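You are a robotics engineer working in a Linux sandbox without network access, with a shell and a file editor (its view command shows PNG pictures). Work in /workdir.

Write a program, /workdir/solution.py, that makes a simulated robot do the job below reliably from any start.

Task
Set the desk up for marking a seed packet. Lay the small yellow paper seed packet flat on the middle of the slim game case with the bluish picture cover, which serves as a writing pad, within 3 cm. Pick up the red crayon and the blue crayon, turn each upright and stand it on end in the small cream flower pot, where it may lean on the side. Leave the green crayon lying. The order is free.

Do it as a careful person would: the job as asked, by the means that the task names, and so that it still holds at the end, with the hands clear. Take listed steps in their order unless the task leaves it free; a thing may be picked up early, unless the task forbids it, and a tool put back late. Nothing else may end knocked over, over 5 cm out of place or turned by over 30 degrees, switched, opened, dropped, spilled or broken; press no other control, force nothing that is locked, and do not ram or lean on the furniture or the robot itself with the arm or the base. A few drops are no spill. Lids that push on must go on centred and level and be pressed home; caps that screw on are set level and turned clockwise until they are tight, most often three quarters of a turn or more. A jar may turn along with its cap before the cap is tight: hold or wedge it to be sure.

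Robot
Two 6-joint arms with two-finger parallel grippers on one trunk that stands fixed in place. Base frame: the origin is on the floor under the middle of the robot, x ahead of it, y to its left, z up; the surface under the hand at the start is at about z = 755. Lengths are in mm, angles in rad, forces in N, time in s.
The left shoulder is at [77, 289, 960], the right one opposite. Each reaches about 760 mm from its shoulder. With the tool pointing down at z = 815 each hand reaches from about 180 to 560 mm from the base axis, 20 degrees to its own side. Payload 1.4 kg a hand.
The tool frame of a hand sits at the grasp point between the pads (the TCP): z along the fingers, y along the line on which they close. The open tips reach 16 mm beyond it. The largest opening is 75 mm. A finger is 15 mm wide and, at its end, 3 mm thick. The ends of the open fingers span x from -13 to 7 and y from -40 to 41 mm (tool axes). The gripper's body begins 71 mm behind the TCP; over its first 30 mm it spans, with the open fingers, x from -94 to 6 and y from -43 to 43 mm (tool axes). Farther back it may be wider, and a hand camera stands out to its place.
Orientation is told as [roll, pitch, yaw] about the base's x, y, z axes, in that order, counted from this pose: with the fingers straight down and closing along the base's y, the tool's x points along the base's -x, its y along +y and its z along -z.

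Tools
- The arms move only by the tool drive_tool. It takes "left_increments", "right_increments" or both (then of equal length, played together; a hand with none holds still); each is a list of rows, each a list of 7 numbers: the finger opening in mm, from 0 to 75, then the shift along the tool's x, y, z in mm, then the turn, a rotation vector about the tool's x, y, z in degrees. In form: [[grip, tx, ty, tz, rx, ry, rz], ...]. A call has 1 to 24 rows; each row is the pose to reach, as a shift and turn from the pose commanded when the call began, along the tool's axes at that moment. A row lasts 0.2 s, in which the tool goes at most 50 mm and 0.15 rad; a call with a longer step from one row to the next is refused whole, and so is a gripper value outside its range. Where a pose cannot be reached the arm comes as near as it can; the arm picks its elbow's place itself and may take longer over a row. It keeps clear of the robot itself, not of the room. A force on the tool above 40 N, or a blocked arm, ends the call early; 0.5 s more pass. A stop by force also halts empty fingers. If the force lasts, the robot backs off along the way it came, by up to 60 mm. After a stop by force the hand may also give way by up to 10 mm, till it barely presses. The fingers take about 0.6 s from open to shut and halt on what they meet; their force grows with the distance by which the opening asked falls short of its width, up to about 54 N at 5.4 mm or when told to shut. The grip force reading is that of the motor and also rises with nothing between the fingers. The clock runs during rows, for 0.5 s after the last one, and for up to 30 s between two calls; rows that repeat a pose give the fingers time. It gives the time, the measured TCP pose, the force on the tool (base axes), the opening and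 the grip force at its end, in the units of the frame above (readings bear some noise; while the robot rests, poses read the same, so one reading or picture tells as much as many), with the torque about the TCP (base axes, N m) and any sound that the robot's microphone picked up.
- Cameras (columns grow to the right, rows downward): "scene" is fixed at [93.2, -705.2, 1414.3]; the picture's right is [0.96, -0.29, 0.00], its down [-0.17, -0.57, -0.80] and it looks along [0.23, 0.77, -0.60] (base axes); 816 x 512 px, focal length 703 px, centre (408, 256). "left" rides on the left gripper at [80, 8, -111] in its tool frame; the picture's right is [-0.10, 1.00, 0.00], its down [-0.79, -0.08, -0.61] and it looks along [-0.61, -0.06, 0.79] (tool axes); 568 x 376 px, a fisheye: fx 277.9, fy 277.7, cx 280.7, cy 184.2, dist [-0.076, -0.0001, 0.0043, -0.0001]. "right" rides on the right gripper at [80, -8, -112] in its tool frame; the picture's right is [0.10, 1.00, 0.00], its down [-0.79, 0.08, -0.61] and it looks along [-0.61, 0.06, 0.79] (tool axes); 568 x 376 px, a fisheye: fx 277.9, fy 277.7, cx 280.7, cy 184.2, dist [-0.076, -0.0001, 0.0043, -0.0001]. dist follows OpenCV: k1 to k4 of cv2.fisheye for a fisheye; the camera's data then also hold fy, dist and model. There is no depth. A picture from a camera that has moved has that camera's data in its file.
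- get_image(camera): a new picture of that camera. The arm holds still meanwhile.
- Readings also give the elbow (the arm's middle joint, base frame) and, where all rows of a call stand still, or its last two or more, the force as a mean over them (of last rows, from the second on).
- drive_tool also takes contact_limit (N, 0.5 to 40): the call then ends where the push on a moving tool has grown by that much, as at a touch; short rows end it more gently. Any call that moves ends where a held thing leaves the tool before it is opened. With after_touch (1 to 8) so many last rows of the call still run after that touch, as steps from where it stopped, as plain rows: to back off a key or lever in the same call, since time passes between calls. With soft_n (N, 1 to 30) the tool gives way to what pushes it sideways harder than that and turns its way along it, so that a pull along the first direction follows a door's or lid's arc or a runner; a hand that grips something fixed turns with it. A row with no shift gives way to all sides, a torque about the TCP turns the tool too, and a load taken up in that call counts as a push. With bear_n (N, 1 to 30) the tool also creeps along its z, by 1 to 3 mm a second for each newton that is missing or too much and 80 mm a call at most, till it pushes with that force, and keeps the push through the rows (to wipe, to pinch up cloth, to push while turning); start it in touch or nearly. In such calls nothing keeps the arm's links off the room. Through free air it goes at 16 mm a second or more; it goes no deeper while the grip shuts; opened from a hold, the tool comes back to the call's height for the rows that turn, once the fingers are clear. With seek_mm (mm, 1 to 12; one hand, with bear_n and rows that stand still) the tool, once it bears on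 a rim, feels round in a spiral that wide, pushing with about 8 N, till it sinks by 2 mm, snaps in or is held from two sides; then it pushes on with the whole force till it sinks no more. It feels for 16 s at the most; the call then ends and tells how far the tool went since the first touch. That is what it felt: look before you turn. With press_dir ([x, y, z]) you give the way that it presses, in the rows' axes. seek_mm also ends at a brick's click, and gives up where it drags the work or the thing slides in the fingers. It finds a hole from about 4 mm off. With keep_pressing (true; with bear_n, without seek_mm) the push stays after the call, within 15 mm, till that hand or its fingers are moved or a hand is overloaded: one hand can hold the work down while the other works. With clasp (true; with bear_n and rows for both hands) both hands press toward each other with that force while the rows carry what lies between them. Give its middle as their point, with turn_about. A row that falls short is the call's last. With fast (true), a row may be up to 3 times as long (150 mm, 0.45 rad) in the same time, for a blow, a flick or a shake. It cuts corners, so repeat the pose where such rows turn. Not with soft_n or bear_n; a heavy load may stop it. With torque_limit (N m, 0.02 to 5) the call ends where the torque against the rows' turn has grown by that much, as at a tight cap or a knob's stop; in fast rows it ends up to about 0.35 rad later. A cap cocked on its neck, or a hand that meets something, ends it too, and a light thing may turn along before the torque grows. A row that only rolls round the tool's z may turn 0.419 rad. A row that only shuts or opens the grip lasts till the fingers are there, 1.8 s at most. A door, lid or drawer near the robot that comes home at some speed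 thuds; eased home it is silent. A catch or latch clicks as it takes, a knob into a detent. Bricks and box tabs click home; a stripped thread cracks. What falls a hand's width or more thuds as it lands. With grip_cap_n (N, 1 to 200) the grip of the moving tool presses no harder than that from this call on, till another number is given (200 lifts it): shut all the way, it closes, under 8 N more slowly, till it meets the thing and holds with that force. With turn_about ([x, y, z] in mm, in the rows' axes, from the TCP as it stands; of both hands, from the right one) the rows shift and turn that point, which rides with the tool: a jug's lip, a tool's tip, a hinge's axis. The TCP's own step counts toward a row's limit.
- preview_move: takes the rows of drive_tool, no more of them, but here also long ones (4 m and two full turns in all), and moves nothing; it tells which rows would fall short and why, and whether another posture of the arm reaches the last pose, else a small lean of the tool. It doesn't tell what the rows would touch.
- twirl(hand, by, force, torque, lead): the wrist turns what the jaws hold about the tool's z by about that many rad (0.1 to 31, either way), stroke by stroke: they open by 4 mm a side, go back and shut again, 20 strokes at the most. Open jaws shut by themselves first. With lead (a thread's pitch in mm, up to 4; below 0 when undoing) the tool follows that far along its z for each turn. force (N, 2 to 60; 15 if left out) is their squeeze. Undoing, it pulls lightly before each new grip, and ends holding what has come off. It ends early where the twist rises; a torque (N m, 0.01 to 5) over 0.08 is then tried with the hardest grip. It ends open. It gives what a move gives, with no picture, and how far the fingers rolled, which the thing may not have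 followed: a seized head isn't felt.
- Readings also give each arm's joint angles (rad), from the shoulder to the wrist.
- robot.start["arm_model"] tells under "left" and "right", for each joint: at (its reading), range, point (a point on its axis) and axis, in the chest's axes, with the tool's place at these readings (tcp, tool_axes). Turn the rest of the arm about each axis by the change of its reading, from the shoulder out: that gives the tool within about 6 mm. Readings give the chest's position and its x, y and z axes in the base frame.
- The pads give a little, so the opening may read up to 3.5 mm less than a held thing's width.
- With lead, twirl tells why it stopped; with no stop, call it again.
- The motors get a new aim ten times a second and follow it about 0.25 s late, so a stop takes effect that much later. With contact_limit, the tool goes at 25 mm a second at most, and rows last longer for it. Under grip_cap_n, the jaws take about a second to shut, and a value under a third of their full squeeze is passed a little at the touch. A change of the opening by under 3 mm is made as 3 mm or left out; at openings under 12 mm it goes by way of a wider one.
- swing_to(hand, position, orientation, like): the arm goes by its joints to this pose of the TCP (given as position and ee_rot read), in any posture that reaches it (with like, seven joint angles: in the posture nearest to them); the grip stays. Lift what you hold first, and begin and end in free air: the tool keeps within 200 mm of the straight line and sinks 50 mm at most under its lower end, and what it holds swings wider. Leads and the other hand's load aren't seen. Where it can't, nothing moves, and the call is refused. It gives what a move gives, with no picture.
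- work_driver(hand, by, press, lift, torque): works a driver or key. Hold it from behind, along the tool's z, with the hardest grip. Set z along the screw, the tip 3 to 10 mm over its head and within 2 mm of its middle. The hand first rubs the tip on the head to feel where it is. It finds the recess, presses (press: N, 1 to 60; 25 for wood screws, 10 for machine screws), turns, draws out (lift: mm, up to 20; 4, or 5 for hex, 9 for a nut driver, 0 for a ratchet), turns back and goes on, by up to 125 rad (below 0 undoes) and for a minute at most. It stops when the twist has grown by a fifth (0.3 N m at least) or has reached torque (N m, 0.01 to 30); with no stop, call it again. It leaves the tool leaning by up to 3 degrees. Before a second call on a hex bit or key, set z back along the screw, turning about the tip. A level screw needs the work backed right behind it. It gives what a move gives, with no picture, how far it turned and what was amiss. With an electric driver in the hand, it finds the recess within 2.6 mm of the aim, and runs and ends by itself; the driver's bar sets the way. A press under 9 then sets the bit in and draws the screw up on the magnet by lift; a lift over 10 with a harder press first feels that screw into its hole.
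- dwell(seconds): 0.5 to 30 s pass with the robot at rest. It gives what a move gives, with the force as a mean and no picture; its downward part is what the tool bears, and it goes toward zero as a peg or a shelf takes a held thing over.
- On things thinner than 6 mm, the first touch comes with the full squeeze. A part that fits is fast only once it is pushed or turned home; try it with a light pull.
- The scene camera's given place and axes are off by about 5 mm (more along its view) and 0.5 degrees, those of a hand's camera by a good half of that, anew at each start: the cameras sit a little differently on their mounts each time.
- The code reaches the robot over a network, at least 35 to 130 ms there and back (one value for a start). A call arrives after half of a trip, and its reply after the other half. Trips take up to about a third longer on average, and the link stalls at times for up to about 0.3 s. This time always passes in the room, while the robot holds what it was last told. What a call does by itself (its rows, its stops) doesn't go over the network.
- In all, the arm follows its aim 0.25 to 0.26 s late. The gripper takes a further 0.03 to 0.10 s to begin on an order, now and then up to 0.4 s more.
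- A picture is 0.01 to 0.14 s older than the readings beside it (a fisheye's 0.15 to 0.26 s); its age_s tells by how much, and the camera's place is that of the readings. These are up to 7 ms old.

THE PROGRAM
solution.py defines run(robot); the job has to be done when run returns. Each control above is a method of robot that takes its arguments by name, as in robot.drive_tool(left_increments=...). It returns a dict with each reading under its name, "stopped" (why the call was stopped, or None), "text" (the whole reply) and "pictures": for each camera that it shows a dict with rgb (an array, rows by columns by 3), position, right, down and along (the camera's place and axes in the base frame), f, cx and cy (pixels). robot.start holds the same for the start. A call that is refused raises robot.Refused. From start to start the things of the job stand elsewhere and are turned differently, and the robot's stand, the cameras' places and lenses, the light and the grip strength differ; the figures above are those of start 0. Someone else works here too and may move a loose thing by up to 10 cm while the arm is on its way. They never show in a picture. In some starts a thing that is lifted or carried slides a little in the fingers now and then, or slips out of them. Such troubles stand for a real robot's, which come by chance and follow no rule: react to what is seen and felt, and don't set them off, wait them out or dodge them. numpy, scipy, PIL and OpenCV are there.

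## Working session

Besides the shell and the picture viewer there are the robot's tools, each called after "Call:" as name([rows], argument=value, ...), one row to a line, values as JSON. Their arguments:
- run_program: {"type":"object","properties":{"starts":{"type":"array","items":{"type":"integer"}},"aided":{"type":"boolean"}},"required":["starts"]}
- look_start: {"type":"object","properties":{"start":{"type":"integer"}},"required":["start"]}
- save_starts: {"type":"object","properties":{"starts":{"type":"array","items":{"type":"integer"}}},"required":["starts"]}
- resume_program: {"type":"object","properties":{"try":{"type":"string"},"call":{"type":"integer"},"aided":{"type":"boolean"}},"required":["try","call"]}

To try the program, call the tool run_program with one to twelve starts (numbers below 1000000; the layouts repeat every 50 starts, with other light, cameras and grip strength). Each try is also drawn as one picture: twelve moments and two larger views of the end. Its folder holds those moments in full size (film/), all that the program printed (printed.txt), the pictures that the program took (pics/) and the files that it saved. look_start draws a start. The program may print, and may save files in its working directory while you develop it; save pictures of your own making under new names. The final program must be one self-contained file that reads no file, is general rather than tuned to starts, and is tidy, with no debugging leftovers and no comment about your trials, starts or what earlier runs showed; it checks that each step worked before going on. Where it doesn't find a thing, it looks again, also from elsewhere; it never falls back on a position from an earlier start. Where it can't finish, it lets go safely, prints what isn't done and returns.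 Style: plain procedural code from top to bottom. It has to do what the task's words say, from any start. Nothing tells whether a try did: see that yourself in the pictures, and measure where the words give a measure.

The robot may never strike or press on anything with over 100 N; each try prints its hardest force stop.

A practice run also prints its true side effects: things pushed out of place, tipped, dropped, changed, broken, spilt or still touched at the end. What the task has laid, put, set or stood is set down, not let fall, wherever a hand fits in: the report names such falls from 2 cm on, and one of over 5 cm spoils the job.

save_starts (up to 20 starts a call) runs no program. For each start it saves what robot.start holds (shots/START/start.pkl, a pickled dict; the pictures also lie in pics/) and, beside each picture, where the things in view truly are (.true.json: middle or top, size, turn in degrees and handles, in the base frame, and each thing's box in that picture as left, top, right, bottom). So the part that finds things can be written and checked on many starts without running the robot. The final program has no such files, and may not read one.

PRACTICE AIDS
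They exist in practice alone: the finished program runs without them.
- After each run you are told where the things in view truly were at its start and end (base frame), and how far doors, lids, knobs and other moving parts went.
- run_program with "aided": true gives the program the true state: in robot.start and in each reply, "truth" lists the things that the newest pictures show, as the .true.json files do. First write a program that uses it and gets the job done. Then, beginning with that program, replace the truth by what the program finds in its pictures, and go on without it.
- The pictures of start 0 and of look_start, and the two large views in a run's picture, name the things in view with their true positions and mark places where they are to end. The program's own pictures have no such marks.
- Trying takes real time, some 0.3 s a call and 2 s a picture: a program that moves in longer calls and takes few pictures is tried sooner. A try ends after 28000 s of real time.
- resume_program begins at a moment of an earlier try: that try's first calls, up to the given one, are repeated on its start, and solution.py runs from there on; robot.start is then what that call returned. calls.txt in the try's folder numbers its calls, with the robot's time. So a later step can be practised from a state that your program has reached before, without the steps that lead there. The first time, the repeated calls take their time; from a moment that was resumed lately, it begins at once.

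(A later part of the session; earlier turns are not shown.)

```bash
cd /workdir; cat src/b_see.py
```

```text
# ---------------------------------------------------------------- seeing

def bent(picture, angle):
    """The distance from the picture's centre, in focal lengths, of a ray at this angle to the axis."""
    if "dist" not in picture:
        return np.tan(np.minimum(angle, 1.5))
    return angle * np.polyval([*picture["dist"][::-1], 1], angle ** 2)


def to_pixels(picture, points):
    """Projects points given in the camera's axes."""
    angle = np.arctan2(np.hypot(points[..., 0], points[..., 1]), points[..., 2]).clip(0, 1.5)
    flat = unit(points[..., :2]) * bent(picture, angle)[..., None]
    return flat * [picture["f"], picture.get("fy", picture["f"])] + [picture["cx"], picture["cy"]]


def to_rays(picture, pixels):
    flat = (pixels - [picture["cx"], picture["cy"]]) / [picture["f"], picture.get("fy", picture["f"])]
    angles = np.linspace(0, 1.5, 600)
    angle = np.interp(np.linalg.norm(flat, axis=-1), bent(picture, angles), angles)[..., None]
    return np.concatenate([unit(flat) * np.sin(angle), np.cos(angle)], -1)


def on_plane(view, pixels, height):
    """Where the pixels' rays meet the level plane at this height."""
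    rays, eye = to_rays(view["picture"], pixels) @ view["pose"][:3, :3].T, view["pose"][:3, 3]
    return eye + rays * ((height - eye[2]) / np.minimum(rays[:, 2:], -1e-3))


def sample(image, pixels, order=0):
    return ndimage.map_coordinates(image, [pixels[..., 1], pixels[..., 0]], order=order)


def grown(mask, pixels):
    disc = cv2.getStructuringElement(cv2.MORPH_ELLIPSE, (2 * pixels + 1, 2 * pixels + 1))
    return cv2.dilate(mask.astype(np.uint8), disc) > 0


def opened(mask, pixels):
    return grown(~grown(~mask, pixels), pixels)


def closed(mask, pixels):
    return ~grown(~grown(mask, pixels), pixels)


def silhouette(view, name, thing):
    pixels = to_pixels(view["picture"], apply(np.linalg.inv(view["pose"]) @ thing, corners(name)))
    mask = np.zeros(view["hidden"].shape, np.uint8)
    return cv2.fillConvexPoly(mask, cv2.convexHull(pixels.astype(np.int32)), 1) > 0


def hidden_by_hand(world, camera, picture):
    """The pixels that show the camera's own gripper or lie outside the lens's circle."""
    mask = np.full(picture["rgb"].shape[:2], camera != "scene", np.uint8)
    if camera != "scene":
        cv2.circle(mask, (round(picture["cx"]), round(picture["cy"])), round(picture["f"]), 0, -1)
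        opening = world["opening"][camera]
        body = grid([-94, 6], [-60, -30, 0, 30, 60], [-60, -101])
        for part in (finger_points(opening, 1), finger_points(opening, -1), body):
            pixels = to_pixels(picture, apply(np.linalg.inv(world["mounts"][camera]), part))
            cv2.fillConvexPoly(mask, cv2.convexHull(pixels.astype(np.int32)), 1)
    return grown(mask, 3)


def make_view(world, camera, picture):
    """Sorts the pixels by their colour relative to the desk's wood, which cancels light and colour cast."""
    rgb = cv2.GaussianBlur(picture["rgb"].astype(np.float32), (0, 0), 0.8) + 4
    view = {"picture": picture, "pose": camera_pose(world, camera), "hidden": hidden_by_hand(world, camera, picture)}
    redness, yellowness = np.log(rgb[..., 0] / rgb[..., 1]), np.log(rgb[..., 1] / rgb[..., 2])
    light = np.log(rgb.sum(-1))
    brown = (np.abs(redness - 0.3) < 0.17) & (np.abs(yellowness - 0.45) < 0.22) & (rgb[..., 0] > 80)
    spots = grid(np.arange(0, brown.shape[1], 4), np.arange(0, brown.shape[0], 4))
    spots = spots[sample(brown, spots) & (np.abs(on_plane(view, spots, DESK)[:, :2] - [470, 0]) < [260, 450]).all(1)]
    if len(spots) > 300:
        world["tones"][camera] = [np.median(sample(channel, spots)) for channel in (redness, yellowness, light)]
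    tones = world["tones"].get(camera, (0.28, 0.42, 5.8))
    a, b, light = redness - tones[0], yellowness - tones[1], light - tones[2]
    view["tint"] = (rgb[..., 0] * np.exp(-tones[0]) - rgb[..., 1], rgb[..., 2] * np.exp(tones[1]) - rgb[..., 1])
    view["colour"] = np.moveaxis(rgb, -1, 0)
    wood = (np.hypot(a, 0.8 * b) < 0.14) & (light > -0.95)
    masks = {"wood": wood,
             "red": (a > 0.25) & (b < 0.15),
             "blue": (b < -0.6) & (a + 0.8 * b < -0.9),
             "bluish": (b < -0.45) & (b < 1.1 * a),
             "green": (a < -0.3) & (b > -0.18),
             "packet": opened(~wood & (b - 1.5 * a > 0.22) & (a > -0.3) & (a < 0.03) & (light + b > 0) & (light > -1.3), 1),
             "case": opened((a + 0.5 * b < -0.58) & (b < -0.35) & (light > -0.6) & (light < 0.4), 2),
             "pot": opened(~wood & (np.abs(b - 1.25 * a) < 0.1) & (a + b > -0.62) & (a < 0) & (light > -0.7), 1),
             "ground": (a + b < -0.55) & (light > 0.35)}
    sheen = (np.abs(b - 2 * a) < 0.1) & (np.abs(a + 0.08) < 0.08) & (light > -0.3)
    masks["ground"] |= sheen & ~grown(silhouette(view, "pot", thing_pose(world, "pot")), 8)
    if "case" not in world["lost"]:
        masks["ground"] |= silhouette(view, "case", thing_pose(world, "case"))
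    view["masks"] = {name: mask & ~view["hidden"] for name, mask in masks.items()}
    return view


def edge_points(view, mask, ground, channels):
    """The mask's border against the ground, refined to the colour step: rays and outward normals."""
    contours = cv2.findContours(mask.astype(np.uint8), cv2.RETR_EXTERNAL, cv2.CHAIN_APPROX_NONE)[0]
    pixels = np.vstack([c[:, 0] for c in contours]).astype(float)
    along = np.vstack([np.roll(c[:, 0], -3, 0) - np.roll(c[:, 0], 3, 0) for c in contours])
    outward = unit(along[:, ::-1] * [-1.0, 1.0])
    steps = np.arange(-3.5, 3.6, 0.5)
    across = pixels[:, None] + outward[:, None] * steps[:, None]
    tint = np.stack([sample(channel, across, 1) for channel in channels], -1)
    contrast = unit(tint[:, 3:7].mean(1) - tint[:, -1])
    fall = (-np.diff(tint, axis=1) * contrast[:, None]).sum(-1).clip(0) ** 2 + 1e-9
    pixels += outward * (fall @ (steps[:-1] + 0.25) / fall.sum(1))[:, None]
    good = sample(ground, pixels + 3.5 * outward) & ~sample(view["hidden"], pixels - outward)
    rays = to_rays(view["picture"], pixels[good])
    return rays, unit(to_rays(view["picture"], pixels[good] + outward[good]) - rays)


def match_outline(points, rays, outward):
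    """Pairs each edge ray with the like-facing side of the points' outline, all in the camera's axes.

    Returns the points and normals on the outline, the rays' angles off it, and its length as an angle.
    """
    middle = unit(points.mean(0))
    right = unit(np.cross(Y, middle))
    flat = points @ np.transpose([right, np.cross(middle, right)]) / np.maximum(points @ middle, 1)[:, None]
    first = points[cv2.convexHull((1000 * flat).astype(np.float32), returnPoints=False).ravel()]
    second = np.roll(first, -1, 0)
    normals = unit(np.cross(second, first))
    beyond = rays @ normals.T
    facing = np.where(outward @ normals.T > 0.7, beyond, -1)
    side, off = facing.argmax(1), facing.max(1)
    off = np.where(beyond.max(1) > np.abs(off), beyond.max(1), off)
    share = (np.cross(rays, first[side]) * normals[side]).sum(1) \
        / ((np.cross(rays, first[side] - second[side]) * normals[side]).sum(1) + 1e-9)
    nearest = first[side] + share.clip(0, 1)[:, None] * (second - first)[side]
    return nearest, normals[side], off, np.linalg.norm(unit(first) - unit(second), axis=1).sum()


def fit_outline(view, name, edges, guess, slack):
    """Turns and shifts the guessed pose, within the slack, until the thing's outline lies on the edges."""
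    rays, outward = edges
    focal, shape = view["picture"]["f"], corners(name)
    start = np.linalg.inv(view["pose"]) @ guess
    change = np.zeros(6)
    for scale in (16, 10, 6, 4, 2.5, 1.5, 1.2, 1.2):
        thing = start @ twist(change)
        points, normals, off, length = match_outline(apply(thing, shape), rays, outward)
        own_points = apply(np.linalg.inv(thing), points)
        own_normals = normals @ thing[:3, :3] * focal / np.linalg.norm(points, axis=1, keepdims=True)
        slopes = np.hstack([np.cross(own_points, own_normals), own_normals])
        weights = 0.3 / (1 + (off * focal / scale) ** 2) ** 2 / scale
        change += np.linalg.solve(slopes.T * weights @ slopes + np.diag(slack ** -2.0),
                                  slopes.T @ (weights * off * focal) - change / slack ** 2)
    good = np.abs(off * focal) < 1.8
    count = max(good.sum(), 1)
    weight = focal / (1.6 if name == "case" else 0.8) * np.sqrt(min(1, 16 / count))
    result = view["pose"] @ thing
    return {"pose": result, "place": place_of(result),
            "cover": good.sum() / (length * focal * 0.9), "share": good.mean(),
            "strain": np.linalg.norm(change / slack), "error": np.minimum((off * focal) ** 2, 4).sum(),
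            "points": own_points[good], "noise": ((off[good] * weight) ** 2).sum(),
            "normals": unit(normals - rays * (normals * rays).sum(1, keepdims=True))[good] * weight}


def blobs(mask, smallest):
    count, labels, stats, _ = cv2.connectedComponentsWithStats(mask.astype(np.uint8))
    largest = sorted(range(1, count), key=lambda index: -stats[index, cv2.CC_STAT_AREA])[:8]
    return [labels == index for index in largest if stats[index, cv2.CC_STAT_AREA] >= smallest]


def blob_pixels(blob):
    return np.argwhere(blob)[:, ::-1].astype(float)


def blob_edges(view, name, blob):
    """The edges of a patch of colour. The case is taken with its sides and all of its cover."""
    masks = view["masks"]
    if name == "case":
        near = cv2.distanceTransform((~blob).astype(np.uint8), cv2.DIST_L2, 3) < 1.2 * np.sqrt(blob.sum())
        whole = opened(~masks["wood"] & ~view["hidden"], 2) & near | blob
        return edge_points(view, whole, masks["wood"], view["colour"])
    if name == "blue":
        blob = blob | grown(blob, 3) & masks["bluish"]
    ground = masks["wood"] if name == "pot" else masks["wood"] | masks["ground"]
    return edge_points(view, blob, ground, view["tint"])


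def candidates(world, view, name):
    """Patches of a thing's colour, each with a guess of its (x, y, yaw): where it was, and wherever the size fits."""
    length, _, height = SIZES[name]
    known = world["state"][PART[name]]
    mask = view["masks"][name] if name in CRAYONS else closed(view["masks"][name], 3)
    smallest = 12 if name in CRAYONS else 80
    found = []
    if name in world["found"]:
        patch = mask & grown(silhouette(view, name, thing_pose(world, name)), 14)
        found += [(patch, known)] * int(patch.sum() >= smallest)
    for blob in blobs(mask, smallest):
        spots = on_plane(view, blob_pixels(blob), DESK + height / 2)[:, :2]
        (x, y), extent, angle = cv2.minAreaRect(spots.astype(np.float32))
        if 120 < x < 850 and abs(y) < 560 and 0.3 * length < max(extent) < 1.6 * length + 2 * height:
            yaw = np.radians(angle) + np.pi / 2 * (extent[1] > extent[0])
            for yaw in {"pot": [0], "case": [yaw, yaw + np.pi / 2]}.get(name, [yaw]):
                found.append((blob, np.array([x, y, yaw + np.pi * np.round((known[2] - yaw) / np.pi)])))
    return found


def sight(world, view, name):
    """The best fit of a lying thing to a patch of its colour, or None. Only a sure fit may lie far from the last."""
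    slack = np.array([0.05, 0.05, 0.001 if name == "pot" else 0.4, 30, 30, 14])
    best, best_score = None, 0
    for patch, guess in candidates(world, view, name):
        edges = blob_edges(view, name, patch)
        if len(edges[0]) < 20:
            continue
        guessed = lying(name, guess, floor_under(world, name, guess))
        fit = fit_outline(view, name, edges, guessed, slack)
        if name in CRAYONS:
            fit["tip_vote"] = fit_outline(view, name, edges, guessed @ pose(turn(Z, np.pi)), slack)["error"] - fit["error"]
        fit["sure"] = fit["cover"] > {"case": 0.5, "pot": 0.6}.get(name, 0.75) and fit["strain"] < 2.2
        stayed = name in world["found"] and near_to(fit["pose"], thing_pose(world, name), 50, 0.3)
        score = fit["cover"] - 0.05 * fit["strain"] + 0.15 * stayed
        if (fit["sure"] or stayed) and fit["cover"] > 0.3 and fit["strain"] < 4 and score > best_score \
                and (fit["share"] > 0.6 or name == "case"):
            best, best_score = fit, score
    return best


def look_into_pot(view, pot, name):
    """Toward which side a crayon leans that shows through the pot's mouth, else None.

    Its pixels are taken out of the view's mask, since they aren't those of a lying crayon.
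    """
    toward = None
    for blob in blobs(view["masks"][name], 12):
        spots = on_plane(view, blob_pixels(blob), pot[2, 3] + SIZES["pot"][2] / 2)[:, :2] - pot[:2, 3]
        radii = np.linalg.norm(spots, axis=1)
        if (radii < 34).sum() >= 12:
            view["masks"][name] &= ~blob
            x, y = spots[radii >= np.percentile(radii, 80)].mean(0)
            toward = np.arctan2(y, x) if toward is None else toward
    return toward


def map_places():
    return grid(*[np.arange(count) for count in MAP_SHAPE]) * MAP_CELL + MAP_CORNER


def footprint(world, name, margin):
    """The map's cells under a thing."""
    x, y, yaw = world["state"][PART[name]]
    local = np.abs((map_places() - [x, y]) @ turn(Z, yaw)[:2, :2])
    if name == "pot":
        local = np.linalg.norm(local, axis=1, keepdims=True)
    return (local < np.divide(SIZES[name][:2], 2) + margin).all(1).reshape(MAP_SHAPE)


def carve(world, view):
    """Lowers the map wherever the camera sees bare wood through a point."""
    bare = ~grown(~view["masks"]["wood"], 2)
    places, heights = map_places(), world["heights"].reshape(-1)
    to_camera = np.linalg.inv(camera_pose(world, view["camera"]))
    for level in MAP_LEVELS[:-1]:
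        cells = np.flatnonzero(heights > level)
        points = np.c_[places[cells], np.full(len(cells), DESK + level)]
        heights[cells[sample(bare, to_pixels(view["picture"], apply(to_camera, points)))]] = level


def study(world, camera, picture):
    """Takes in one picture. Returns its view, with the names of the things that it showed."""
    if camera != "scene":
        fade_errors(world, camera)
    view = make_view(world, camera, picture)
    sightings = {"pot": sight(world, view, "pot")}
    pot = sightings["pot"]["pose"] if sightings["pot"] else thing_pose(world, "pot")
    leaning = {name: look_into_pot(view, pot, name) for name in ("red", "blue") if name != world["held"]}
    sightings.update({name: sight(world, view, name) for name in SIZES if name not in ("pot", world["held"], *world["potted"])})
    view["sightings"] = sightings
    view["seen"] = update_estimate(world, camera, {name: seen for name, seen in sightings.items() if seen})
    view["in_pot"] = {name for name in leaning if leaning[name] is not None and "pot" in view["seen"]}
    for name in view["in_pot"] & world["lost"]:
        if name not in world["potted"] or unit(view["pose"][:3, 3] - pot[:3, 3])[2] > 0.9:
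            world["potted"][name] = leaning[name]
    view["camera"], view["pose"] = camera, camera_pose(world, camera)
    if len(view["seen"]) > 1:
        carve(world, view)
    for name in view["seen"]:
        world["heights"][footprint(world, name, 14)] = 0
    return view


def measure_in_hand(world, view):
    """Finds how the held thing sits in the fingers now; it may have slid or swung."""
    name, tool = world["held"], true_tool(world, view["camera"])
    slack = np.array([0.03, 0.12, 0.03, 10, 2, 3.5])
    pads = world["in_hand"][:3, :3].T @ (12 * Z - world["in_hand"][:3, 3])
    guesses = [tool @ world["in_hand"] @ pose(turn(Y, swing), pads - turn(Y, swing) @ pads)
               for swing in (0, -0.3, 0.3, -0.6, 0.6)]
    patch = view["masks"][name] & grown(np.any([silhouette(view, name, guess) for guess in guesses], 0), 25)
    view["in_hand"] = None
    if patch.sum() < 100:
        return
    edges = edge_points(view, closed(patch, 2), ~view["hidden"] & ~patch, view["tint"])
    if len(edges[0]) < 30:
        return
    fits = [fit_outline(view, name, edges, guess, slack) for guess in guesses]
    fit = fits[np.argmax([fit["share"] - 0.03 * fit["strain"] ** 2 - 0.04 * index for index, fit in enumerate(fits)])]
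    view["in_hand"] = fit
    if fit["cover"] > 0.25 and fit["share"] > 0.6 and fit["strain"] < 3.5:
        world["in_hand"] = np.linalg.inv(tool) @ fit["pose"]


def is_gone(world, view, name):
    """Tells whether the view shows bare desk where a thing should be."""
    expected = ~grown(~silhouette(view, name, thing_pose(world, name)), 4) & ~view["hidden"]
    return name not in view["seen"] and view["masks"]["wood"][expected].sum() > 30 + 0.06 * expected.sum()
```

```bash
cd /workdir; cat src/c_plan.py src/d_move.py
```

```text
# ---------------------------------------------------------------- planning

def distance_field(world, without=()):
    """The distance to the nearest thing on the desk, by height over the desk and map cell."""
    heights = world["heights"].copy()
    for name in world["found"] - {world["held"], *without, *world["potted"]}:
        top = floor_under(world, name, world["state"][PART[name]]) - DESK + SIZES[name][2]
        heights[footprint(world, name, 1.5)] = top + 22 * bool(name == "pot" and world["potted"])
    levels = np.arange(0, 140, MAP_CELL)[:, None, None]
    field = np.full((len(levels), *MAP_SHAPE), 100, np.float32)
    for top in np.unique(heights[heights > 0]):
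        beside = MAP_CELL * cv2.distanceTransform((heights < top).astype(np.uint8), cv2.DIST_L2, 5)
        field = np.minimum(field, np.hypot(beside, np.maximum(levels - top, 0).astype(np.float32)))
    return field


def field_around(world, name):
    """The distance field without a thing and without the case if the thing lies on it."""
    on_case = floor_under(world, name, world["state"][PART[name]]) > DESK
    return distance_field(world, (name, "case") if on_case else (name,))


def gap_to_things(field, points):
    cells = np.round((points - [*MAP_CORNER, DESK]) / MAP_CELL).astype(int).clip(0, [*np.subtract(MAP_SHAPE, 1), len(field) - 1])
    return field[cells[..., 2], cells[..., 0], cells[..., 1]]


def gap_to_robot(points):
    """The distance to the plate that the arms stand on and to the arms' own columns."""
    front, above = points[..., 0] - PLATE_FRONT, points[..., 2] - PLATE_TOP
    plate = np.where((front > 0) & (above > 0), np.hypot(front, above), np.maximum(front, above))
    return np.minimum(plate, np.hypot(points[..., 0] - 70, np.abs(points[..., 1]) - 300) - 70)


def shortfall(value, ample):
    return np.maximum(1 - value / ample, 0) ** 2


def pose_costs(world, side, tools, opening, field, rise):
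    """How awkward each tool pose is, with the way up from it; infinite where it can't be taken."""
    flat = tools.reshape(-1, 4, 4)
    joints, room = reach(world, side, flat)
    room[room > 0.05] = np.minimum(room[room > 0.05], reach(world, side, shifted(flat[room > 0.05], rise * Z))[1] + 0.03)
    able = (room > 0.05) & (flat[:, 1, 3] * SIDES[side] > -280)
    hand = hand_points(opening)
    points = apply(flat[able], hand)
    as_read = apply(forward(world["arms"][side], joints[able]), hand)
    gap = np.minimum(np.minimum(gap_to_robot(points) + 8, gap_to_robot(as_read) - 4).min(1),
                     points[:, hand[:, 2] < -50, 2].min(1) - DESK)
    costs = np.full(len(flat), np.inf)
    costs[able] = np.where(gap > 0, 2 * shortfall(room[able], 0.3) + 3 * shortfall(gap, 22)
                           + 6 * shortfall(gap_to_things(field, points).min(1), 14), np.inf)
    for failed_side, failed in world["failed"]:
        alike = (np.abs(flat - failed)[:, :3] < [0.1, 0.1, 0.1, 25]).all((1, 2))
        costs += 1.5 * alike * (failed_side == side)
    return costs.reshape(tools.shape[:-2])


def grasp_options(name):
    """Tool poses in a lying thing's frame, fingertips down on what it lies on, and their drawbacks.

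    A crayon is best taken near its tip with the fingers tilted toward its foot, so that the wrist
    can stand it up. The packet is best taken across its middle.
    """
    if name == "packet":
        options = grid([0, 180], np.arange(-25, 46, 5), [0], [0, -14, 14])
        costs = (options[:, 1] / 45) ** 2 + np.abs(options[:, 3]) / 14
    else:
        options = grid([0, 180], [-28, -24, -20, -15, -10, 0, 15, 30], [0, -5, 5, -10, 10, -15, 15, -20, 20], [22, 0, -22])
        costs = (options[:, 2] / 11) ** 2
    heading, tilt, lean = np.radians(options[:, :3].T)
    axes = tool_axes(heading, tilt, lean)
    pad = np.outer(1 + 6 * (tilt / 0.4).clip(-1, 1), X) + 16 * Z
    tools = pose(axes, np.outer(options[:, 3], X) - (axes @ pad[..., None])[..., 0])
    lowest = apply(tools, hand_points(OPENING[name]))[..., 2].min(1)
    return shifted(tools, np.outer(-SIZES[name][2] / 2 - lowest, Z)), costs


def goal_options(world, name):
    """The poses in which a thing may be let go at its goal, and their drawbacks."""
    if name == "packet":
        yaw, pitch = np.radians(grid(np.arange(0, 360, 15), [0, -8, 8, -16, 16]).T)
        height = (SIZES["case"][2] + SIZES[name][2]) / 2 + SIZES[name][0] / 2 * np.abs(np.sin(pitch))
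        return pose(turn(Z, yaw) @ turn(Y, pitch), thing_pose(world, "case")[:3, 3] + np.outer(height, Z)), 7 * np.abs(pitch)
    toward, lean, roll = np.radians(grid(np.arange(0, 360, 15), [18, 24, 30], [0, -18, 18]).T)
    axes = turn(Z, toward) @ turn(Y, lean - np.pi / 2) @ turn(X, roll)
    foot = thing_pose(world, "pot")[:3, 3] + (POT_FLOOR - SIZES["pot"][2] / 2) * Z \
        + (turn(Z, toward) @ X) * (24.5 - 59.5 * np.sin(lean))[:, None] + np.outer(4.5 * np.sin(lean), Z)
    costs = 3 * (lean - lean.min()) + np.abs(roll)
    for taken in world["potted"].values():
        costs += 4 * shortfall(np.arccos(np.cos(toward - taken)), 1.3)
    return pose(axes, foot + axes[..., 0] * SIZES[name][0] / 2), costs


def goal_costs(world, side, name, grasps):
    """For each grasp and goal pose, the cost of putting the thing there, and the tool's pose."""
    goals, drawbacks = goal_options(world, name)
    tools = goals @ grasps[:, None]
    if name == "packet":
        return pose_costs(world, side, tools, OPENING[name], distance_field(world, ("case", name)), HOVER) + drawbacks, tools
    costs = np.full(tools.shape[:2], np.inf)
    by_the_tip = (grasps[:, 0, 0] < 0) & (grasps[:, 0, 2] < -0.05) & (apply(grasps, 16 * Z[None])[:, 0, 0] > 8)
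    costs[by_the_tip] = pose_costs(world, side, tools[by_the_tip], OPENING[name], distance_field(world, ("pot", name)), POT_HOVER)
    return costs + drawbacks + 3 * shortfall(-tools[..., 2, 2] - 0.35, 0.35), tools


def onward_costs(world, name, things, field):
    """For each arm, lying pose and grasp, the cost of taking the thing from there straight to its goal."""
    grasps, drawbacks = grasp_options(name)
    costs = np.full((len(SIDES), len(things), len(grasps)), np.inf)
    for index, side in enumerate(SIDES):
        ending = drawbacks + goal_costs(world, side, name, grasps)[0].min(1)
        useful = np.flatnonzero(np.isfinite(ending) & ((len(things) == 1) | (drawbacks < 1)))
        costs[index][:, useful] = ending[useful] + pose_costs(world, side, things[:, None] @ grasps[useful], OPENING[name], field, HOVER)
    return costs


def handy_spots(world, name):
    """Free places among the things from which this one could be taken to its goal, and at what cost."""
    places = grid(np.arange(280, 500, 35), np.arange(-210, 250, 35))
    desk = np.vstack([apply(thing_pose(world, other), corners(other)) for other in world["found"]])[:, :2]
    hull = cv2.convexHull(desk.astype(np.float32))
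    inside = np.array([cv2.pointPolygonTest(hull, tuple(place), True) > -15 for place in places])
    field = distance_field(world, (name,))
    free = gap_to_things(field, np.c_[places, np.full(len(places), DESK)]) > 58
    choice = grid(np.flatnonzero(inside & free), np.radians(np.arange(0, 360, 30)))
    spots = lying(name, np.c_[places[choice[:, 0].astype(int)], choice[:, 1]])
    costs = onward_costs(world, name, spots, field).min((0, 2))
    costs = np.minimum(costs, 12) + np.linalg.norm(spots[:, :2, 3] - world["state"][PART[name]][:2], axis=1) / 400
    return spots, costs


def spot_costs(world, side, name, grasps, spots):
    """For each grasp and spot, the cost of laying the thing down there, and the tool's pose."""
    tools = spots[0] @ grasps[:, None]
    return pose_costs(world, side, tools, OPENING[name], distance_field(world, (name,)), HOVER) + spots[1], tools


def plan_pick(world, name):
    """The cost, the arm, the grasp and whether it leads straight to the goal rather than to a handier spot."""
    thing, field = thing_pose(world, name), field_around(world, name)
    grasps, drawbacks = grasp_options(name)
    direct = onward_costs(world, name, thing[None], field)[:, 0]
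    detour = np.full(direct.shape, np.inf)
    if direct.min() > 2:
        spots = handy_spots(world, name)
        for index, side in enumerate(SIDES):
            picks = drawbacks + pose_costs(world, side, thing @ grasps, OPENING[name], field, HOVER)
            best = np.argsort(picks)[:24]
            detour[index, best] = 2 + picks[best] + spot_costs(world, side, name, grasps[best], spots)[0].min(1, initial=np.inf)
    costs = np.minimum(direct, detour)
    side, grasp = np.unravel_index(costs.argmin(), costs.shape)
    world["dev_plan"] = (direct.min(), detour.min())
    return costs[side, grasp], list(SIDES)[side], grasps[grasp], direct[side, grasp] <= detour[side, grasp]


def plan_slide(world):
    """How to slide the packet away from the robot: the cost, the arm, the tool in the packet's frame and the shift."""
    packet, field = thing_pose(world, "packet"), field_around(world, "packet")
    heading, tilt = np.radians(grid(np.arange(0, 360, 15), [0, -15, 15, -30, 30]).T)
    axes = tool_axes(heading, tilt)
    presses = pose(axes, SIZES["packet"][2] / 2 * Z - 16 * axes[..., 2])
    options = []
    for bearing, length in grid([0, -0.4, 0.4, -0.8, 0.8], [45, 70]):
        shift = turn(Z, bearing) @ X * length
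        swept = apply(shifted(packet, np.outer([0.3, 0.6, 1], shift)), grid([-35, -12, 12, 35], [-22, 0, 22], [0]))
        crowding = 6 * shortfall(gap_to_things(field, swept).min(), 25) + 4 * shortfall(shift[0], 70)
        for side in SIDES:
            costs = crowding + np.abs(tilt) + sum(pose_costs(world, side, shifted(packet @ presses, share * shift), 0, field, HOVER)
                                                  for share in (0, 1))
            options.append((costs.min(), side, presses[costs.argmin()], shift))
    return min(options, key=lambda option: option[0])


def plan_view(world, side, point, near, tilts):
    """The joints, close to the given ones, at which the hand's camera has the point in clear view; or None."""
    heading, tilt, distance = grid(np.radians(np.arange(-160, 161, 20)), np.radians(tilts), [270, 330]).T
    axes = tool_axes(heading, tilt)
    in_view = world["mounts"][side][:3, 3] + np.outer(distance, turn(Y, -0.3) @ Z)
    tools = pose(axes, point - (axes @ in_view[..., None])[..., 0])
    joints = reach(world, side, tools)[0]
    costs = pose_costs(world, side, tools, world["grip"][side], distance_field(world), 10) \
        + np.linalg.norm(joints - near, axis=1) + distance / 300 + 8 * shortfall(tools[:, 2, 3] - DESK, 140)
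    return joints[costs.argmin()] if np.isfinite(costs.min()) else None


def plan_way(world, side, end, wide):
    """Joint angles to pass on the way to these: as small an arch as keeps the hand and its load clear.

    The arch goes up and away from the arm's column. A load is rather taken around things than over them.
    """
    start = world["joints"][side]
    ends = true_tool(world, side, np.array([start, end]))
    points = hand_points(world["opening"][side] if world["held"] else max(world["grip"][side], world["opening"][side]))
    if world["held"]:
        points = np.vstack([points, apply(world["in_hand"], corners(world["held"]))])
    outward = (ends[:, :3, 3] - world["arms"][side]["points"][0]) * [1, 1, 0]
    across = unit(np.cross(Z, ends[1, :3, 3] - ends[0, :3, 3]))
    heights = [930, 975, 1020] if wide else [780, 810, 825, 845, 870, 900, 930, 975, 1020]
    bows = [0, -50, 50, -100, 100, -150, 150] if world["held"] == "packet" else [0]
    field, ways = distance_field(world), []
    for height, radius, bow in grid(heights, [300] if wide else [0, 300], bows):
        shifts = np.outer(np.maximum(height - ends[:, 2, 3], 0), Z) \
            + unit(outward) * np.maximum(radius - np.linalg.norm(outward, axis=1, keepdims=True), 0)
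        first, last = np.where(shifts.any(1)[:, None], reach(world, side, shifted(ends, shifts))[0], [start, end])
        middle = (first + last) / 2
        if world["held"] == "packet":
            middle = true_tool(world, side, middle)
            middle[2, 3] = np.maximum(height, ends[:, 2, 3]).mean()
            middle = reach(world, side, shifted(middle, bow * across))[0]
        way = np.vstack([start, first, middle, last, end])
        swept = apply(true_tool(world, side, np.concatenate(np.linspace(way[:-1], way[1:], 16, axis=1))), points)
        lowest = swept[..., 2].min(1) - DESK
        gaps = np.minimum(np.minimum(gap_to_robot(swept), gap_to_things(field, swept)).min(1), lowest)
        falls = np.maximum(lowest - max(lowest[0], lowest[-1], 40), 0) * bool(world["held"])
        steps = np.linalg.norm(np.diff(swept, axis=0), axis=2).max(1)
        ways.append((steps @ (1 + 60 * shortfall(gaps, 32) + falls / 6)[1:], way[1:]))
    return min(ways, key=lambda way: way[0])[1]

# ---------------------------------------------------------------- moving and looking

def drive(robot, world, side, way, pace=36.0, rest=0, **limits):
    """Moves an arm through these joint angles, by at most pace mm a row. Returns why it stopped, or None.

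    The rows count from where the arm is read to be, so a further call takes up what this one leaves.
    """
    arm = world["arms"][side]
    way = np.vstack([world["joints"][side], way])
    tools = forward(arm, np.concatenate(np.linspace(way[:-1], way[1:], 80, axis=1)))
    shifts, turns = step_between(tools[:-1], tools[1:])
    progress = np.r_[0, np.cumsum(np.maximum(np.linalg.norm(shifts, axis=1) / pace, np.linalg.norm(turns, axis=1) / 0.11))]
    marks = np.linspace(0, progress[-1], int(progress[-1]) + 2)[1:]
    here, tools = tools[0], tools[np.r_[np.searchsorted(progress, marks), [-1] * rest].astype(int)]
    for first in range(0, len(tools), 24):
        shifts, turns = step_between(here, tools[first:first + 24])
        rows = np.c_[np.full(len(shifts), world["grip"][side]), shifts, np.degrees(turns)]
        reply = robot.drive_tool(**{side + "_increments": rows.tolist()}, **limits)
        note_readings(world, reply)
        if reply["stopped"]:
            return reply["stopped"]
        here = tools[first + len(rows) - 1]
    return None


def move(robot, world, side, tool, pace=12.0, rest=0, **limits):
    """A short, straight move to a true pose of the tool."""
    return drive(robot, world, side, reach(world, side, tool)[0], pace, rest, **limits)


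def travel(robot, world, side, joints):
    """A long move over the things on the desk. Tells whether the arm got there."""
    for wide in (False, False, True):
        stopped = drive(robot, world, side, plan_way(world, side, joints, wide), rest=1)
        if not stopped and near_to(true_tool(world, side), true_tool(world, side, joints), 22, 0.12):
            return True
        if stopped and world["held"] and not holding(world, side):
            break
    return False


def stand_still(robot, world, side, rows, **limits):
    increments = [[world["grip"][side]] + [0] * 6] * rows
    note_readings(world, robot.drive_tool(**{side + "_increments": increments}, **limits))


def set_grip(robot, world, side, opening, squeeze=200):
    world["grip"][side] = opening
    stand_still(robot, world, side, 2, grip_cap_n=squeeze)


def holding(world, side):
    width = SIZES[world["held"]][1]
    return width - 5.5 < world["opening"][side] < width + 4


def park(robot, world, side):
    """Puts an arm out of the other's way, high over its own side of the desk."""
    sign = SIDES[side]
    joints = reach(world, side, pose(tool_axes(-0.7 * sign, 0.1), [235, 440 * sign, 1000]))[0]
    if np.abs(joints - world["joints"][side]).max() > 0.15:
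        travel(robot, world, side, joints)


def make_room(robot, world, side):
    park(robot, world, "left" if side == "right" else "right")


def nearer_arm(point):
    return "left" if point[1] > 0 else "right"


def look(robot, world, camera):
    return study(world, camera, robot.get_image(camera=camera)["pictures"][camera])


def look_at(robot, world, side, point, near=None, tilts=STEEP + SLANTED):
    """Takes a picture of a point from a clear view, or from where the arm is if it has none."""
    joints = plan_view(world, side, point, world["joints"][side] if near is None else near, tilts)
    if joints is not None:
        make_room(robot, world, side)
        travel(robot, world, side, joints)
    return look(robot, world, side)


def missing(world, name):
    return name in world["lost"] and name not in world["potted"]


def find(robot, world, name, arm=None):
    """Looks for a thing, first where it was and then all over the desk. Tells whether it was seen lying."""
    world["lost"].add(name)
    points = [[x, y, DESK] for y in (0, -220, 200) for x in (420, 260, 600)]
    if name in world["found"]:
        points = [thing_pose(world, name)[:3, 3]] * 2 + points
    look(robot, world, "scene")
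    for count, point in enumerate(points):
        if missing(world, name):
            side = arm or (nearer_arm(point) if abs(point[1]) > 150 else list(SIDES)[count % 2])
            look_at(robot, world, side, point, tilts=SLANTED if count % 2 else STEEP)
    if missing(world, name):
        for side in SIDES:
            park(robot, world, side)
        look(robot, world, "scene")
    return name not in world["lost"]


def approach(robot, world, side, tool, heights, name=None):
    """Comes down over a pose in steps, each of which takes up the error that the last one left.

    After the first step it looks whether the named thing is still under the hand. Returns the pose
    as corrected by that look, or None if the thing is gone or the arm was stopped.
    """
    for count, height in enumerate(heights):
        if move(robot, world, side, shifted(tool, height * Z)):
            return None
        if name and count == 0:
            before, view = thing_pose(world, name), look(robot, world, side)
            if is_gone(world, view, name):
                world["lost"].add(name)
            if name in world["lost"] or not near_to(before, thing_pose(world, name), 14, 0.15):
                return None
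            tool = shifted(tool, (thing_pose(world, name) - before)[:3, 3])
    return tool


def bearing_down(world, side, force):
    """The arguments for a call in which the tool bears straight down with this force."""
    return {"bear_n": force, "press_dir": (forward(world["arms"][side], world["joints"][side])[:3, :3].T @ -Z).tolist()}


def touch_down(robot, world, side, tool, rows):
    """Lets the tool sink until it bears lightly on something. Returns how far above the pose that is."""
    stand_still(robot, world, side, rows, **bearing_down(world, side, 1.5))
    return true_tool(world, side)[2, 3] - tool[2, 3]


def rise(robot, world, side, height):
    """Goes straight up to this height. The joints' friction may swallow much of a first, short lift."""
    goal = true_tool(world, side)
    goal[2, 3] = height
    for _ in range(2):
        if true_tool(world, side)[2, 3] < height - 12:
            move(robot, world, side, goal, pace=14.0, rest=1)
```

```bash
cd /workdir; cat src/e_task.py; cat dev/hook.py; cat dev/brief.sh dev/part.sh
```

```text
# ---------------------------------------------------------------- the job

def let_go(robot, world, side, opening, doubt=1.0):
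    """Opens the fingers. The thing is then taken to lie, with this share of doubt, under where it was held."""
    name = world["held"]
    forget(world["state"], world["spread"], name, place_of(true_tool(world, side) @ world["in_hand"]), doubt)
    world["held"] = None
    set_grip(robot, world, side, opening)


def see_again(robot, world, side, name):
    """Makes sure where a thing under the hand lies. Tells whether it is still in that hand's view."""
    if name in look(robot, world, side)["seen"]:
        return True
    find(robot, world, name)
    return False


def come_over(robot, world, name, side, grasp, opening):
    """Brings the hand over a thing. Returns the tool's pose for the grasp, or None if a new plan is needed."""
    make_room(robot, world, side)
    world["grip"][side] = opening
    planned = thing_pose(world, name) @ grasp
    if not travel(robot, world, side, reach(world, side, shifted(planned, HOVER * Z))[0]):
        world["failed"].append((side, planned))
        return None
    for _ in range(3):
        if not see_again(robot, world, side, name):
            return None
        tool = thing_pose(world, name) @ grasp
        if not near_to(planned, tool, 25, 0.2):
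            return None
        if np.linalg.norm((true_tool(world, side) - tool)[:2, 3]) < 12:
            break
        move(robot, world, side, shifted(tool, HOVER * Z), rest=1)
    return tool


def close_on(robot, world, name, side, grasp):
    """Lowers the open fingers around a thing and shuts them. Tells whether they hold it."""
    tool = approach(robot, world, side, thing_pose(world, name) @ grasp, (28, 19, 13, 9), name)
    if tool is None:
        return False
    above = touch_down(robot, world, side, tool, 8)
    offset = step_between(tool, true_tool(world, side))[0]
    print(f"DEV touch above {above:.1f} aside {offset[1]:.1f}")
    if above > 18 or abs(offset[1]) > 7:
        return False
    set_grip(robot, world, side, 0, SQUEEZE[name])
    along = (np.linalg.inv(thing_pose(world, name)) @ true_tool(world, side))[0, 3] - grasp[0, 3]
    world["held"], world["in_hand"] = name, np.linalg.inv(shifted(grasp, along * X))
    world["taken_at"] = true_tool(world, side)
    return holding(world, side)


def pick_up(robot, world, name, side, grasp):
    """Takes a lying thing and lifts it. Tells whether it is in the fingers."""
    tool = come_over(robot, world, name, side, grasp, OPENING[name])
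    if tool is None:
        return False
    if close_on(robot, world, name, side, grasp):
        rise(robot, world, side, world["taken_at"][2, 3] + LIFT)
        if holding(world, side):
            measure_in_hand(world, look(robot, world, side))
            return True
    if world["held"]:
        let_go(robot, world, side, OPENING[name])
    world["failed"].append((side, tool))
    rise(robot, world, side, tool[2, 3] + HOVER)
    see_again(robot, world, side, name)
    return False


def slide_out(robot, world, side, press, shift):
    """Slides the packet under the fingertips to where the open hand fits beside the robot's plate."""
    tool = come_over(robot, world, "packet", side, press, 4)
    if tool is None:
        return
    if approach(robot, world, side, tool, (28, 16, 9), "packet") is not None:
        above = touch_down(robot, world, side, tool, 8)
        print(f"DEV slide above {above:.1f}", shift)
        move(robot, world, side, shifted(true_tool(world, side), shift), pace=6.0, rest=1, **bearing_down(world, side, 2.5))
    rise(robot, world, side, tool[2, 3] + HOVER)
    world["lost"].add("packet")
    see_again(robot, world, side, "packet")


def lay_down(robot, world, side, tool, onto=None):
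    """Sets the held thing down under the hand and lets go. Tells whether it did."""
    name = world["held"]
    tool = approach(robot, world, side, tool, (18, 11), onto)
    if tool is None:
        return False
    above = touch_down(robot, world, side, tool, 12)
    print(f"DEV lay above {above:.1f}")
    if above > 18:
        return False
    let_go(robot, world, side, OPENING[name], doubt=0.15)
    rise(robot, world, side, tool[2, 3] + HOVER + 10)
    see_again(robot, world, side, name)
    return True


def stand_in_pot(robot, world, side, tool):
    """Lowers the held crayon till it stands in the pot, lets go and draws the fingers back. Tells whether it did."""
    name = world["held"]
    tool = approach(robot, world, side, tool, (POT_HOVER - 14, 50, 25, 10), "pot")
    if tool is None:
        return False
    above = touch_down(robot, world, side, tool, 7)
    print(f"DEV pot above {above:.1f}")
    if above > 20:
        return False
    let_go(robot, world, side, 22)
    world["lost"].add(name)
    move(robot, world, side, true_tool(world, side) @ pose(place=[-10, 0, -45]), pace=8.0)
    rise(robot, world, side, true_tool(world, side)[2, 3] + 40)
    return True


def lay_aside(robot, world, side):
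    """Lays the held thing on a free spot from which it is easier to take to its goal, or else back."""
    name = world["held"]
    costs, tools = spot_costs(world, side, name, np.linalg.inv(world["in_hand"])[None], handy_spots(world, name))
    choices = [tools[0, costs.argmin()]] if np.isfinite(costs).any() else []
    for tool in [*choices, world["taken_at"]]:
        if holding(world, side) and travel(robot, world, side, reach(world, side, shifted(tool, LIFT * Z))[0]):
            look(robot, world, side)
            if lay_down(robot, world, side, tool):
                return


def best_goal(world, side):
    """The tool's pose for letting the held thing go at its goal, or None."""
    costs, tools = goal_costs(world, side, world["held"], np.linalg.inv(world["in_hand"])[None])
    costs = costs[0] + 0.5 * np.linalg.norm(reach(world, side, tools[0])[0] - world["joints"][side], axis=1)
    return tools[0, costs.argmin()] if np.isfinite(costs.min()) else None


def carry_to_goal(robot, world, side):
    """Takes the held thing over its goal, makes sure where that is, and sets it down. Tells whether it did."""
    goal = GOALS[world["held"]]
    confirmed = False
    for _ in range(8):
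        tool = best_goal(world, side)
        if tool is None or goal in world["lost"] or not holding(world, side):
            return False
        over = shifted(tool, (POT_HOVER if goal == "pot" else LIFT) * Z)
        if confirmed and near_to(true_tool(world, side), over, 25, 0.35):
            if stand_in_pot(robot, world, side, tool) if goal == "pot" else lay_down(robot, world, side, tool, goal):
                return True
            rise(robot, world, side, over[2, 3])
        elif not travel(robot, world, side, reach(world, side, over)[0]):
            world["failed"].append((side, tool))
        if not holding(world, side):
            return False
        look(robot, world, "scene")
        view = look(robot, world, side)
        measure_in_hand(world, view)
        confirmed = goal in view["seen"] or confirmed and not is_gone(world, view, goal) \
            or goal in look_at(robot, world, side, thing_pose(world, goal)[:3, 3])["seen"] \
            or find(robot, world, goal, side)
    return False


def free_hand(robot, world, side):
    """Ends a hold that has gone wrong. What is still in the fingers is lowered till it rests."""
    name = world["held"]
    if name:
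        for _ in range(4):
            if holding(world, side):
                touch_down(robot, world, side, true_tool(world, side), 24)
        let_go(robot, world, side, OPENING[name])
        world["lost"].add(name)
        rise(robot, world, side, true_tool(world, side)[2, 3] + HOVER)


def check_pot(robot, world, side):
    """Looks into the pot. Only a crayon that shows there counts as standing in it."""
    shown = set()
    for tilts in (STEEP, SLANTED, STEEP):
        view = look_at(robot, world, side, thing_pose(world, "pot")[:3, 3], tilts=tilts)
        shown |= view["in_pot"]
        if shown >= world["lost"] & {"red", "blue"}:
            break
        if "pot" not in view["seen"]:
            find(robot, world, "pot")
    world["potted"] = {name: toward for name, toward in world["potted"].items() if name in shown}


def check_case(robot, world, side):
    """Looks whether the packet lies on the middle of the case."""
    seen = look_at(robot, world, side, thing_pose(world, "case")[:3, 3])["seen"]
    both = all(name in seen or find(robot, world, name) for name in ("case", "packet"))
    offset = np.linalg.norm((thing_pose(world, "packet") - thing_pose(world, "case"))[:2, 3])
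    world["laid"] = both and offset < 20


def put_away(robot, world, name):
    """One go at bringing a thing to its goal, or to a handier spot first."""
    if not all(thing not in world["lost"] or find(robot, world, thing) for thing in (GOALS[name], name)):
        return
    cost, side, grasp, direct = plan_pick(world, name)
    print("DEV plan", name, side, bool(direct), np.round(world["dev_plan"], 1))
    if name == "packet" and cost > 5 and gap_to_robot(thing_pose(world, name)[:3, 3]) < 90:
        slide_cost, *slide = plan_slide(world)
        print("DEV slide", slide_cost)
        if slide_cost < cost - 2:
            slide_out(robot, world, *slide)
            return
    if np.isinf(cost):
        world["lost"].add(name)
        return
    if not pick_up(robot, world, name, side, grasp):
        return
    if direct and carry_to_goal(robot, world, side):
        (check_case if name == "packet" else check_pot)(robot, world, side)
    elif holding(world, side):
        lay_aside(robot, world, side)
    free_hand(robot, world, side)


def left_to_do(world):
    return [name for name in GOALS if not (world["laid"] if name == "packet" else name in world["potted"])]


def do_job(robot, world):
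    for camera in ("scene", *SIDES):
        study(world, camera, robot.start["pictures"][camera])
    for side in SIDES:
        park(robot, world, side)
    look(robot, world, "scene")
    while left_to_do(world):
        name = min(left_to_do(world), key=world["tries"].get)
        if world["tries"][name] == MOST_TRIES:
            return
        world["tries"][name] += 1
        put_away(robot, world, name)
        if not left_to_do(world):
            other = "pot" if name == "packet" else "case"
            (check_pot if other == "pot" else check_case)(robot, world, nearer_arm(world["state"][PART[other]]))


def run(robot):
    world = new_world(robot.start)
    try:
        do_job(robot, world)
    except robot.Refused as refusal:
        print("The robot refused a move:", refusal)
        for side in SIDES:
            if world["grip"][side] == 0:
                free_hand(robot, world, side)
    for side in SIDES:
        park(robot, world, side)
    for name in left_to_do(world):
        print("Not done:", "the seed packet isn't on the middle of the game case." if name == "packet"
              else f"the {name} crayon doesn't stand in the flower pot.")


# ======== dev hook
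import pickle as _pk, traceback as _tb, time as _tm
_run, _study, _meas = run, study, measure_in_hand
_LOG, _IMS, _NOW = [], [], {'t': 0, 'n': 0}
_OUT = open('log.txt', 'w'); _print = print
def print(*a):
    _print(*a, file=_OUT); _OUT.flush()
    if a and str(a[0]).startswith(('EXC', 'Not done', 'The robot', 'END')): _print(*a)
np.set_printoptions(precision=1, suppress=True, linewidth=220)
_TN = {'packet': 'seed packet', 'case': 'game case', 'pot': 'flower pot', 'red': 'crayon', 'blue': 'crayon', 'green': 'crayon'}
def _desc(T):
    h, l, t = Rotation.from_matrix(T[:3, :3] @ DOWN).as_euler('ZXY', degrees=True); return f"{T[:3,3]} h{h:.0f} t{-t:.0f} l{l:.1f}"
def study(world, camera, picture):
    _NOW['w'] = world
    pre = None if camera == 'scene' else true_tool(world, camera)
    v = _study(world, camera, picture)
    ch = '' if pre is None else np.r_[(true_tool(world, camera) - pre)[:3, 3], np.degrees(step_between(pre, true_tool(world, camera))[1])]
    lab = ' '.join(f"{n[:3]}{x['cover']:.2f}{'' if n in v['seen'] else 'X'}" for n, x in v['sightings'].items() if x)
    print(f"  [pic {len(_IMS)}] {camera[0]} {lab} cost {world['dev'][0]:.0f}", world['dev'][1] or '', ch)
    o = picture['rgb'][:, :, ::-1].copy()
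    for n, s in v['sightings'].items():
        if s:
            for u in to_pixels(picture, apply(np.linalg.inv(v['pose']) @ thing_pose(world, n), s['points'])): cv2.circle(o, tuple(int(a) for a in u.round()), 0, (0, 255, 0) if n in v['seen'] else (0, 0, 255))
    cv2.putText(o, f"{len(_IMS)} t{_NOW['t']:.0f} {lab}", (3, o.shape[0] - 8), 0, .5, (0, 255, 255), 1); _IMS.append(o)
    for t in _NOW.pop('truth', []):
        if t['name'] in _TN.values():
            k = (t['name'], tuple(t['centre']), t.get('yaw'), t.get('tilt'))
            if k not in _NOW.setdefault('seen', set()): _NOW['seen'].add(k); print('      TRUTH', *k)
    return v
def measure_in_hand(world, view):
    pre = world['in_hand']; _meas(world, view); f = view['in_hand']; d = step_between(pre, world['in_hand'])
    print('      in hand', f and f"cover {f['cover']:.2f} share {f['share']:.2f} strain {f['strain']:.1f}", d[0], np.degrees(d[1]))
    if f:
        for u in to_pixels(view['picture'], apply(np.linalg.inv(view['pose']) @ f['pose'], f['points'])): cv2.circle(_IMS[-1], tuple(int(a) for a in u.round()), 0, (255, 255, 0))
class _Spy:
    def __init__(s, r): s.r = r; s.start = r.start; s.Refused = r.Refused; _LOG.append(('start', {}, r.start)); _NOW['truth'] = r.start.get('truth', [])
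    def __getattr__(s, name):
        def call(**k):
            import sys
            r = getattr(s.r, name)(**k); _LOG.append((name, k, r)); _NOW['n'] += 1
            if name == 'get_image': _NOW['truth'] = r.get('truth', [])
            elif 'time' in r:
                _NOW['t'] = r['time']; f = sys._getframe(1); st = []
                while f and len(st) < 5 and f.f_code.co_name not in ('run', 'do_job'): st.append(f.f_code.co_name); f = f.f_back
                for h in SIDES:
                    if h + '_increments' in k:
                        w = _NOW['w']; T = true_tool(w, h, np.array(r[h + '_joint angles'])[JOINTS])
                        print(f"#{_NOW['n']} t{r['time']:.0f} {h[0]} {'<'.join(x for x in st if x not in ('drive', 'move', 'put_away', 'stand_still'))} n{len(k[h + '_increments'])} {_desc(T)} o{r[h + '_opening']} g{r[h + '_gripper_force']} F{r[h + '_contact_force']}", ('STOP ' + r['stopped'][:70]) if r['stopped'] else '', 'SOUND ' + r['text'][r['text'].find('sound'):][:80] if 'sound' in r['text'] else '', 'SHORT ' + r['text'][r['text'].find('(row'):][:70] if 'short' in r['text'] else '')
            return r
        return call
def run(robot):
    try: _run(_Spy(robot))
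    except Exception: print('EXCEPTION', _tb.format_exc())
    w = _NOW['w']; print('END', w['tries'], 'failed', len(w['failed']), 'cpu', round(_tm.process_time()))
    _pk.dump(_LOG, open('log.pkl', 'wb')); _pk.dump([cv2.imencode('.jpg', o, [1, 92])[1] for o in _IMS], open('ims.pkl', 'wb'))
for d in runs/$1*; do echo "== $d"; grep -E "DEV|SHORT|STOP|SOUND|<find|EXC|Not done|cost -?[0-9]+ \{" $d/log.txt | grep -v "pic [012]\]" | sed 's/np.float64//g; s/np\.//g; s/  */ /g' | cut -c1-${2:-150} | awk '/^DEV (touch|lay|pot|slide)/{sub(/^DEV /,"");sub(/above /,"");sub(/aside /,"/");printf " | %s",$0;next}{sub(/^DEV plan /,"");printf "\n%s",$0}END{print ""}' | grep -v '^$'; done
# usage: part.sh run name  -> log lines of the goes at one thing
awk -v n="$2" '/^DEV plan/{on=($3==n)} on' runs/$1/log.txt | sed 's/np\.float64//g; s/np\.//g; s/  */ /g; s/<carry_to_goal//; s/<pick_up//' | cut -c1-${3:-150}
```

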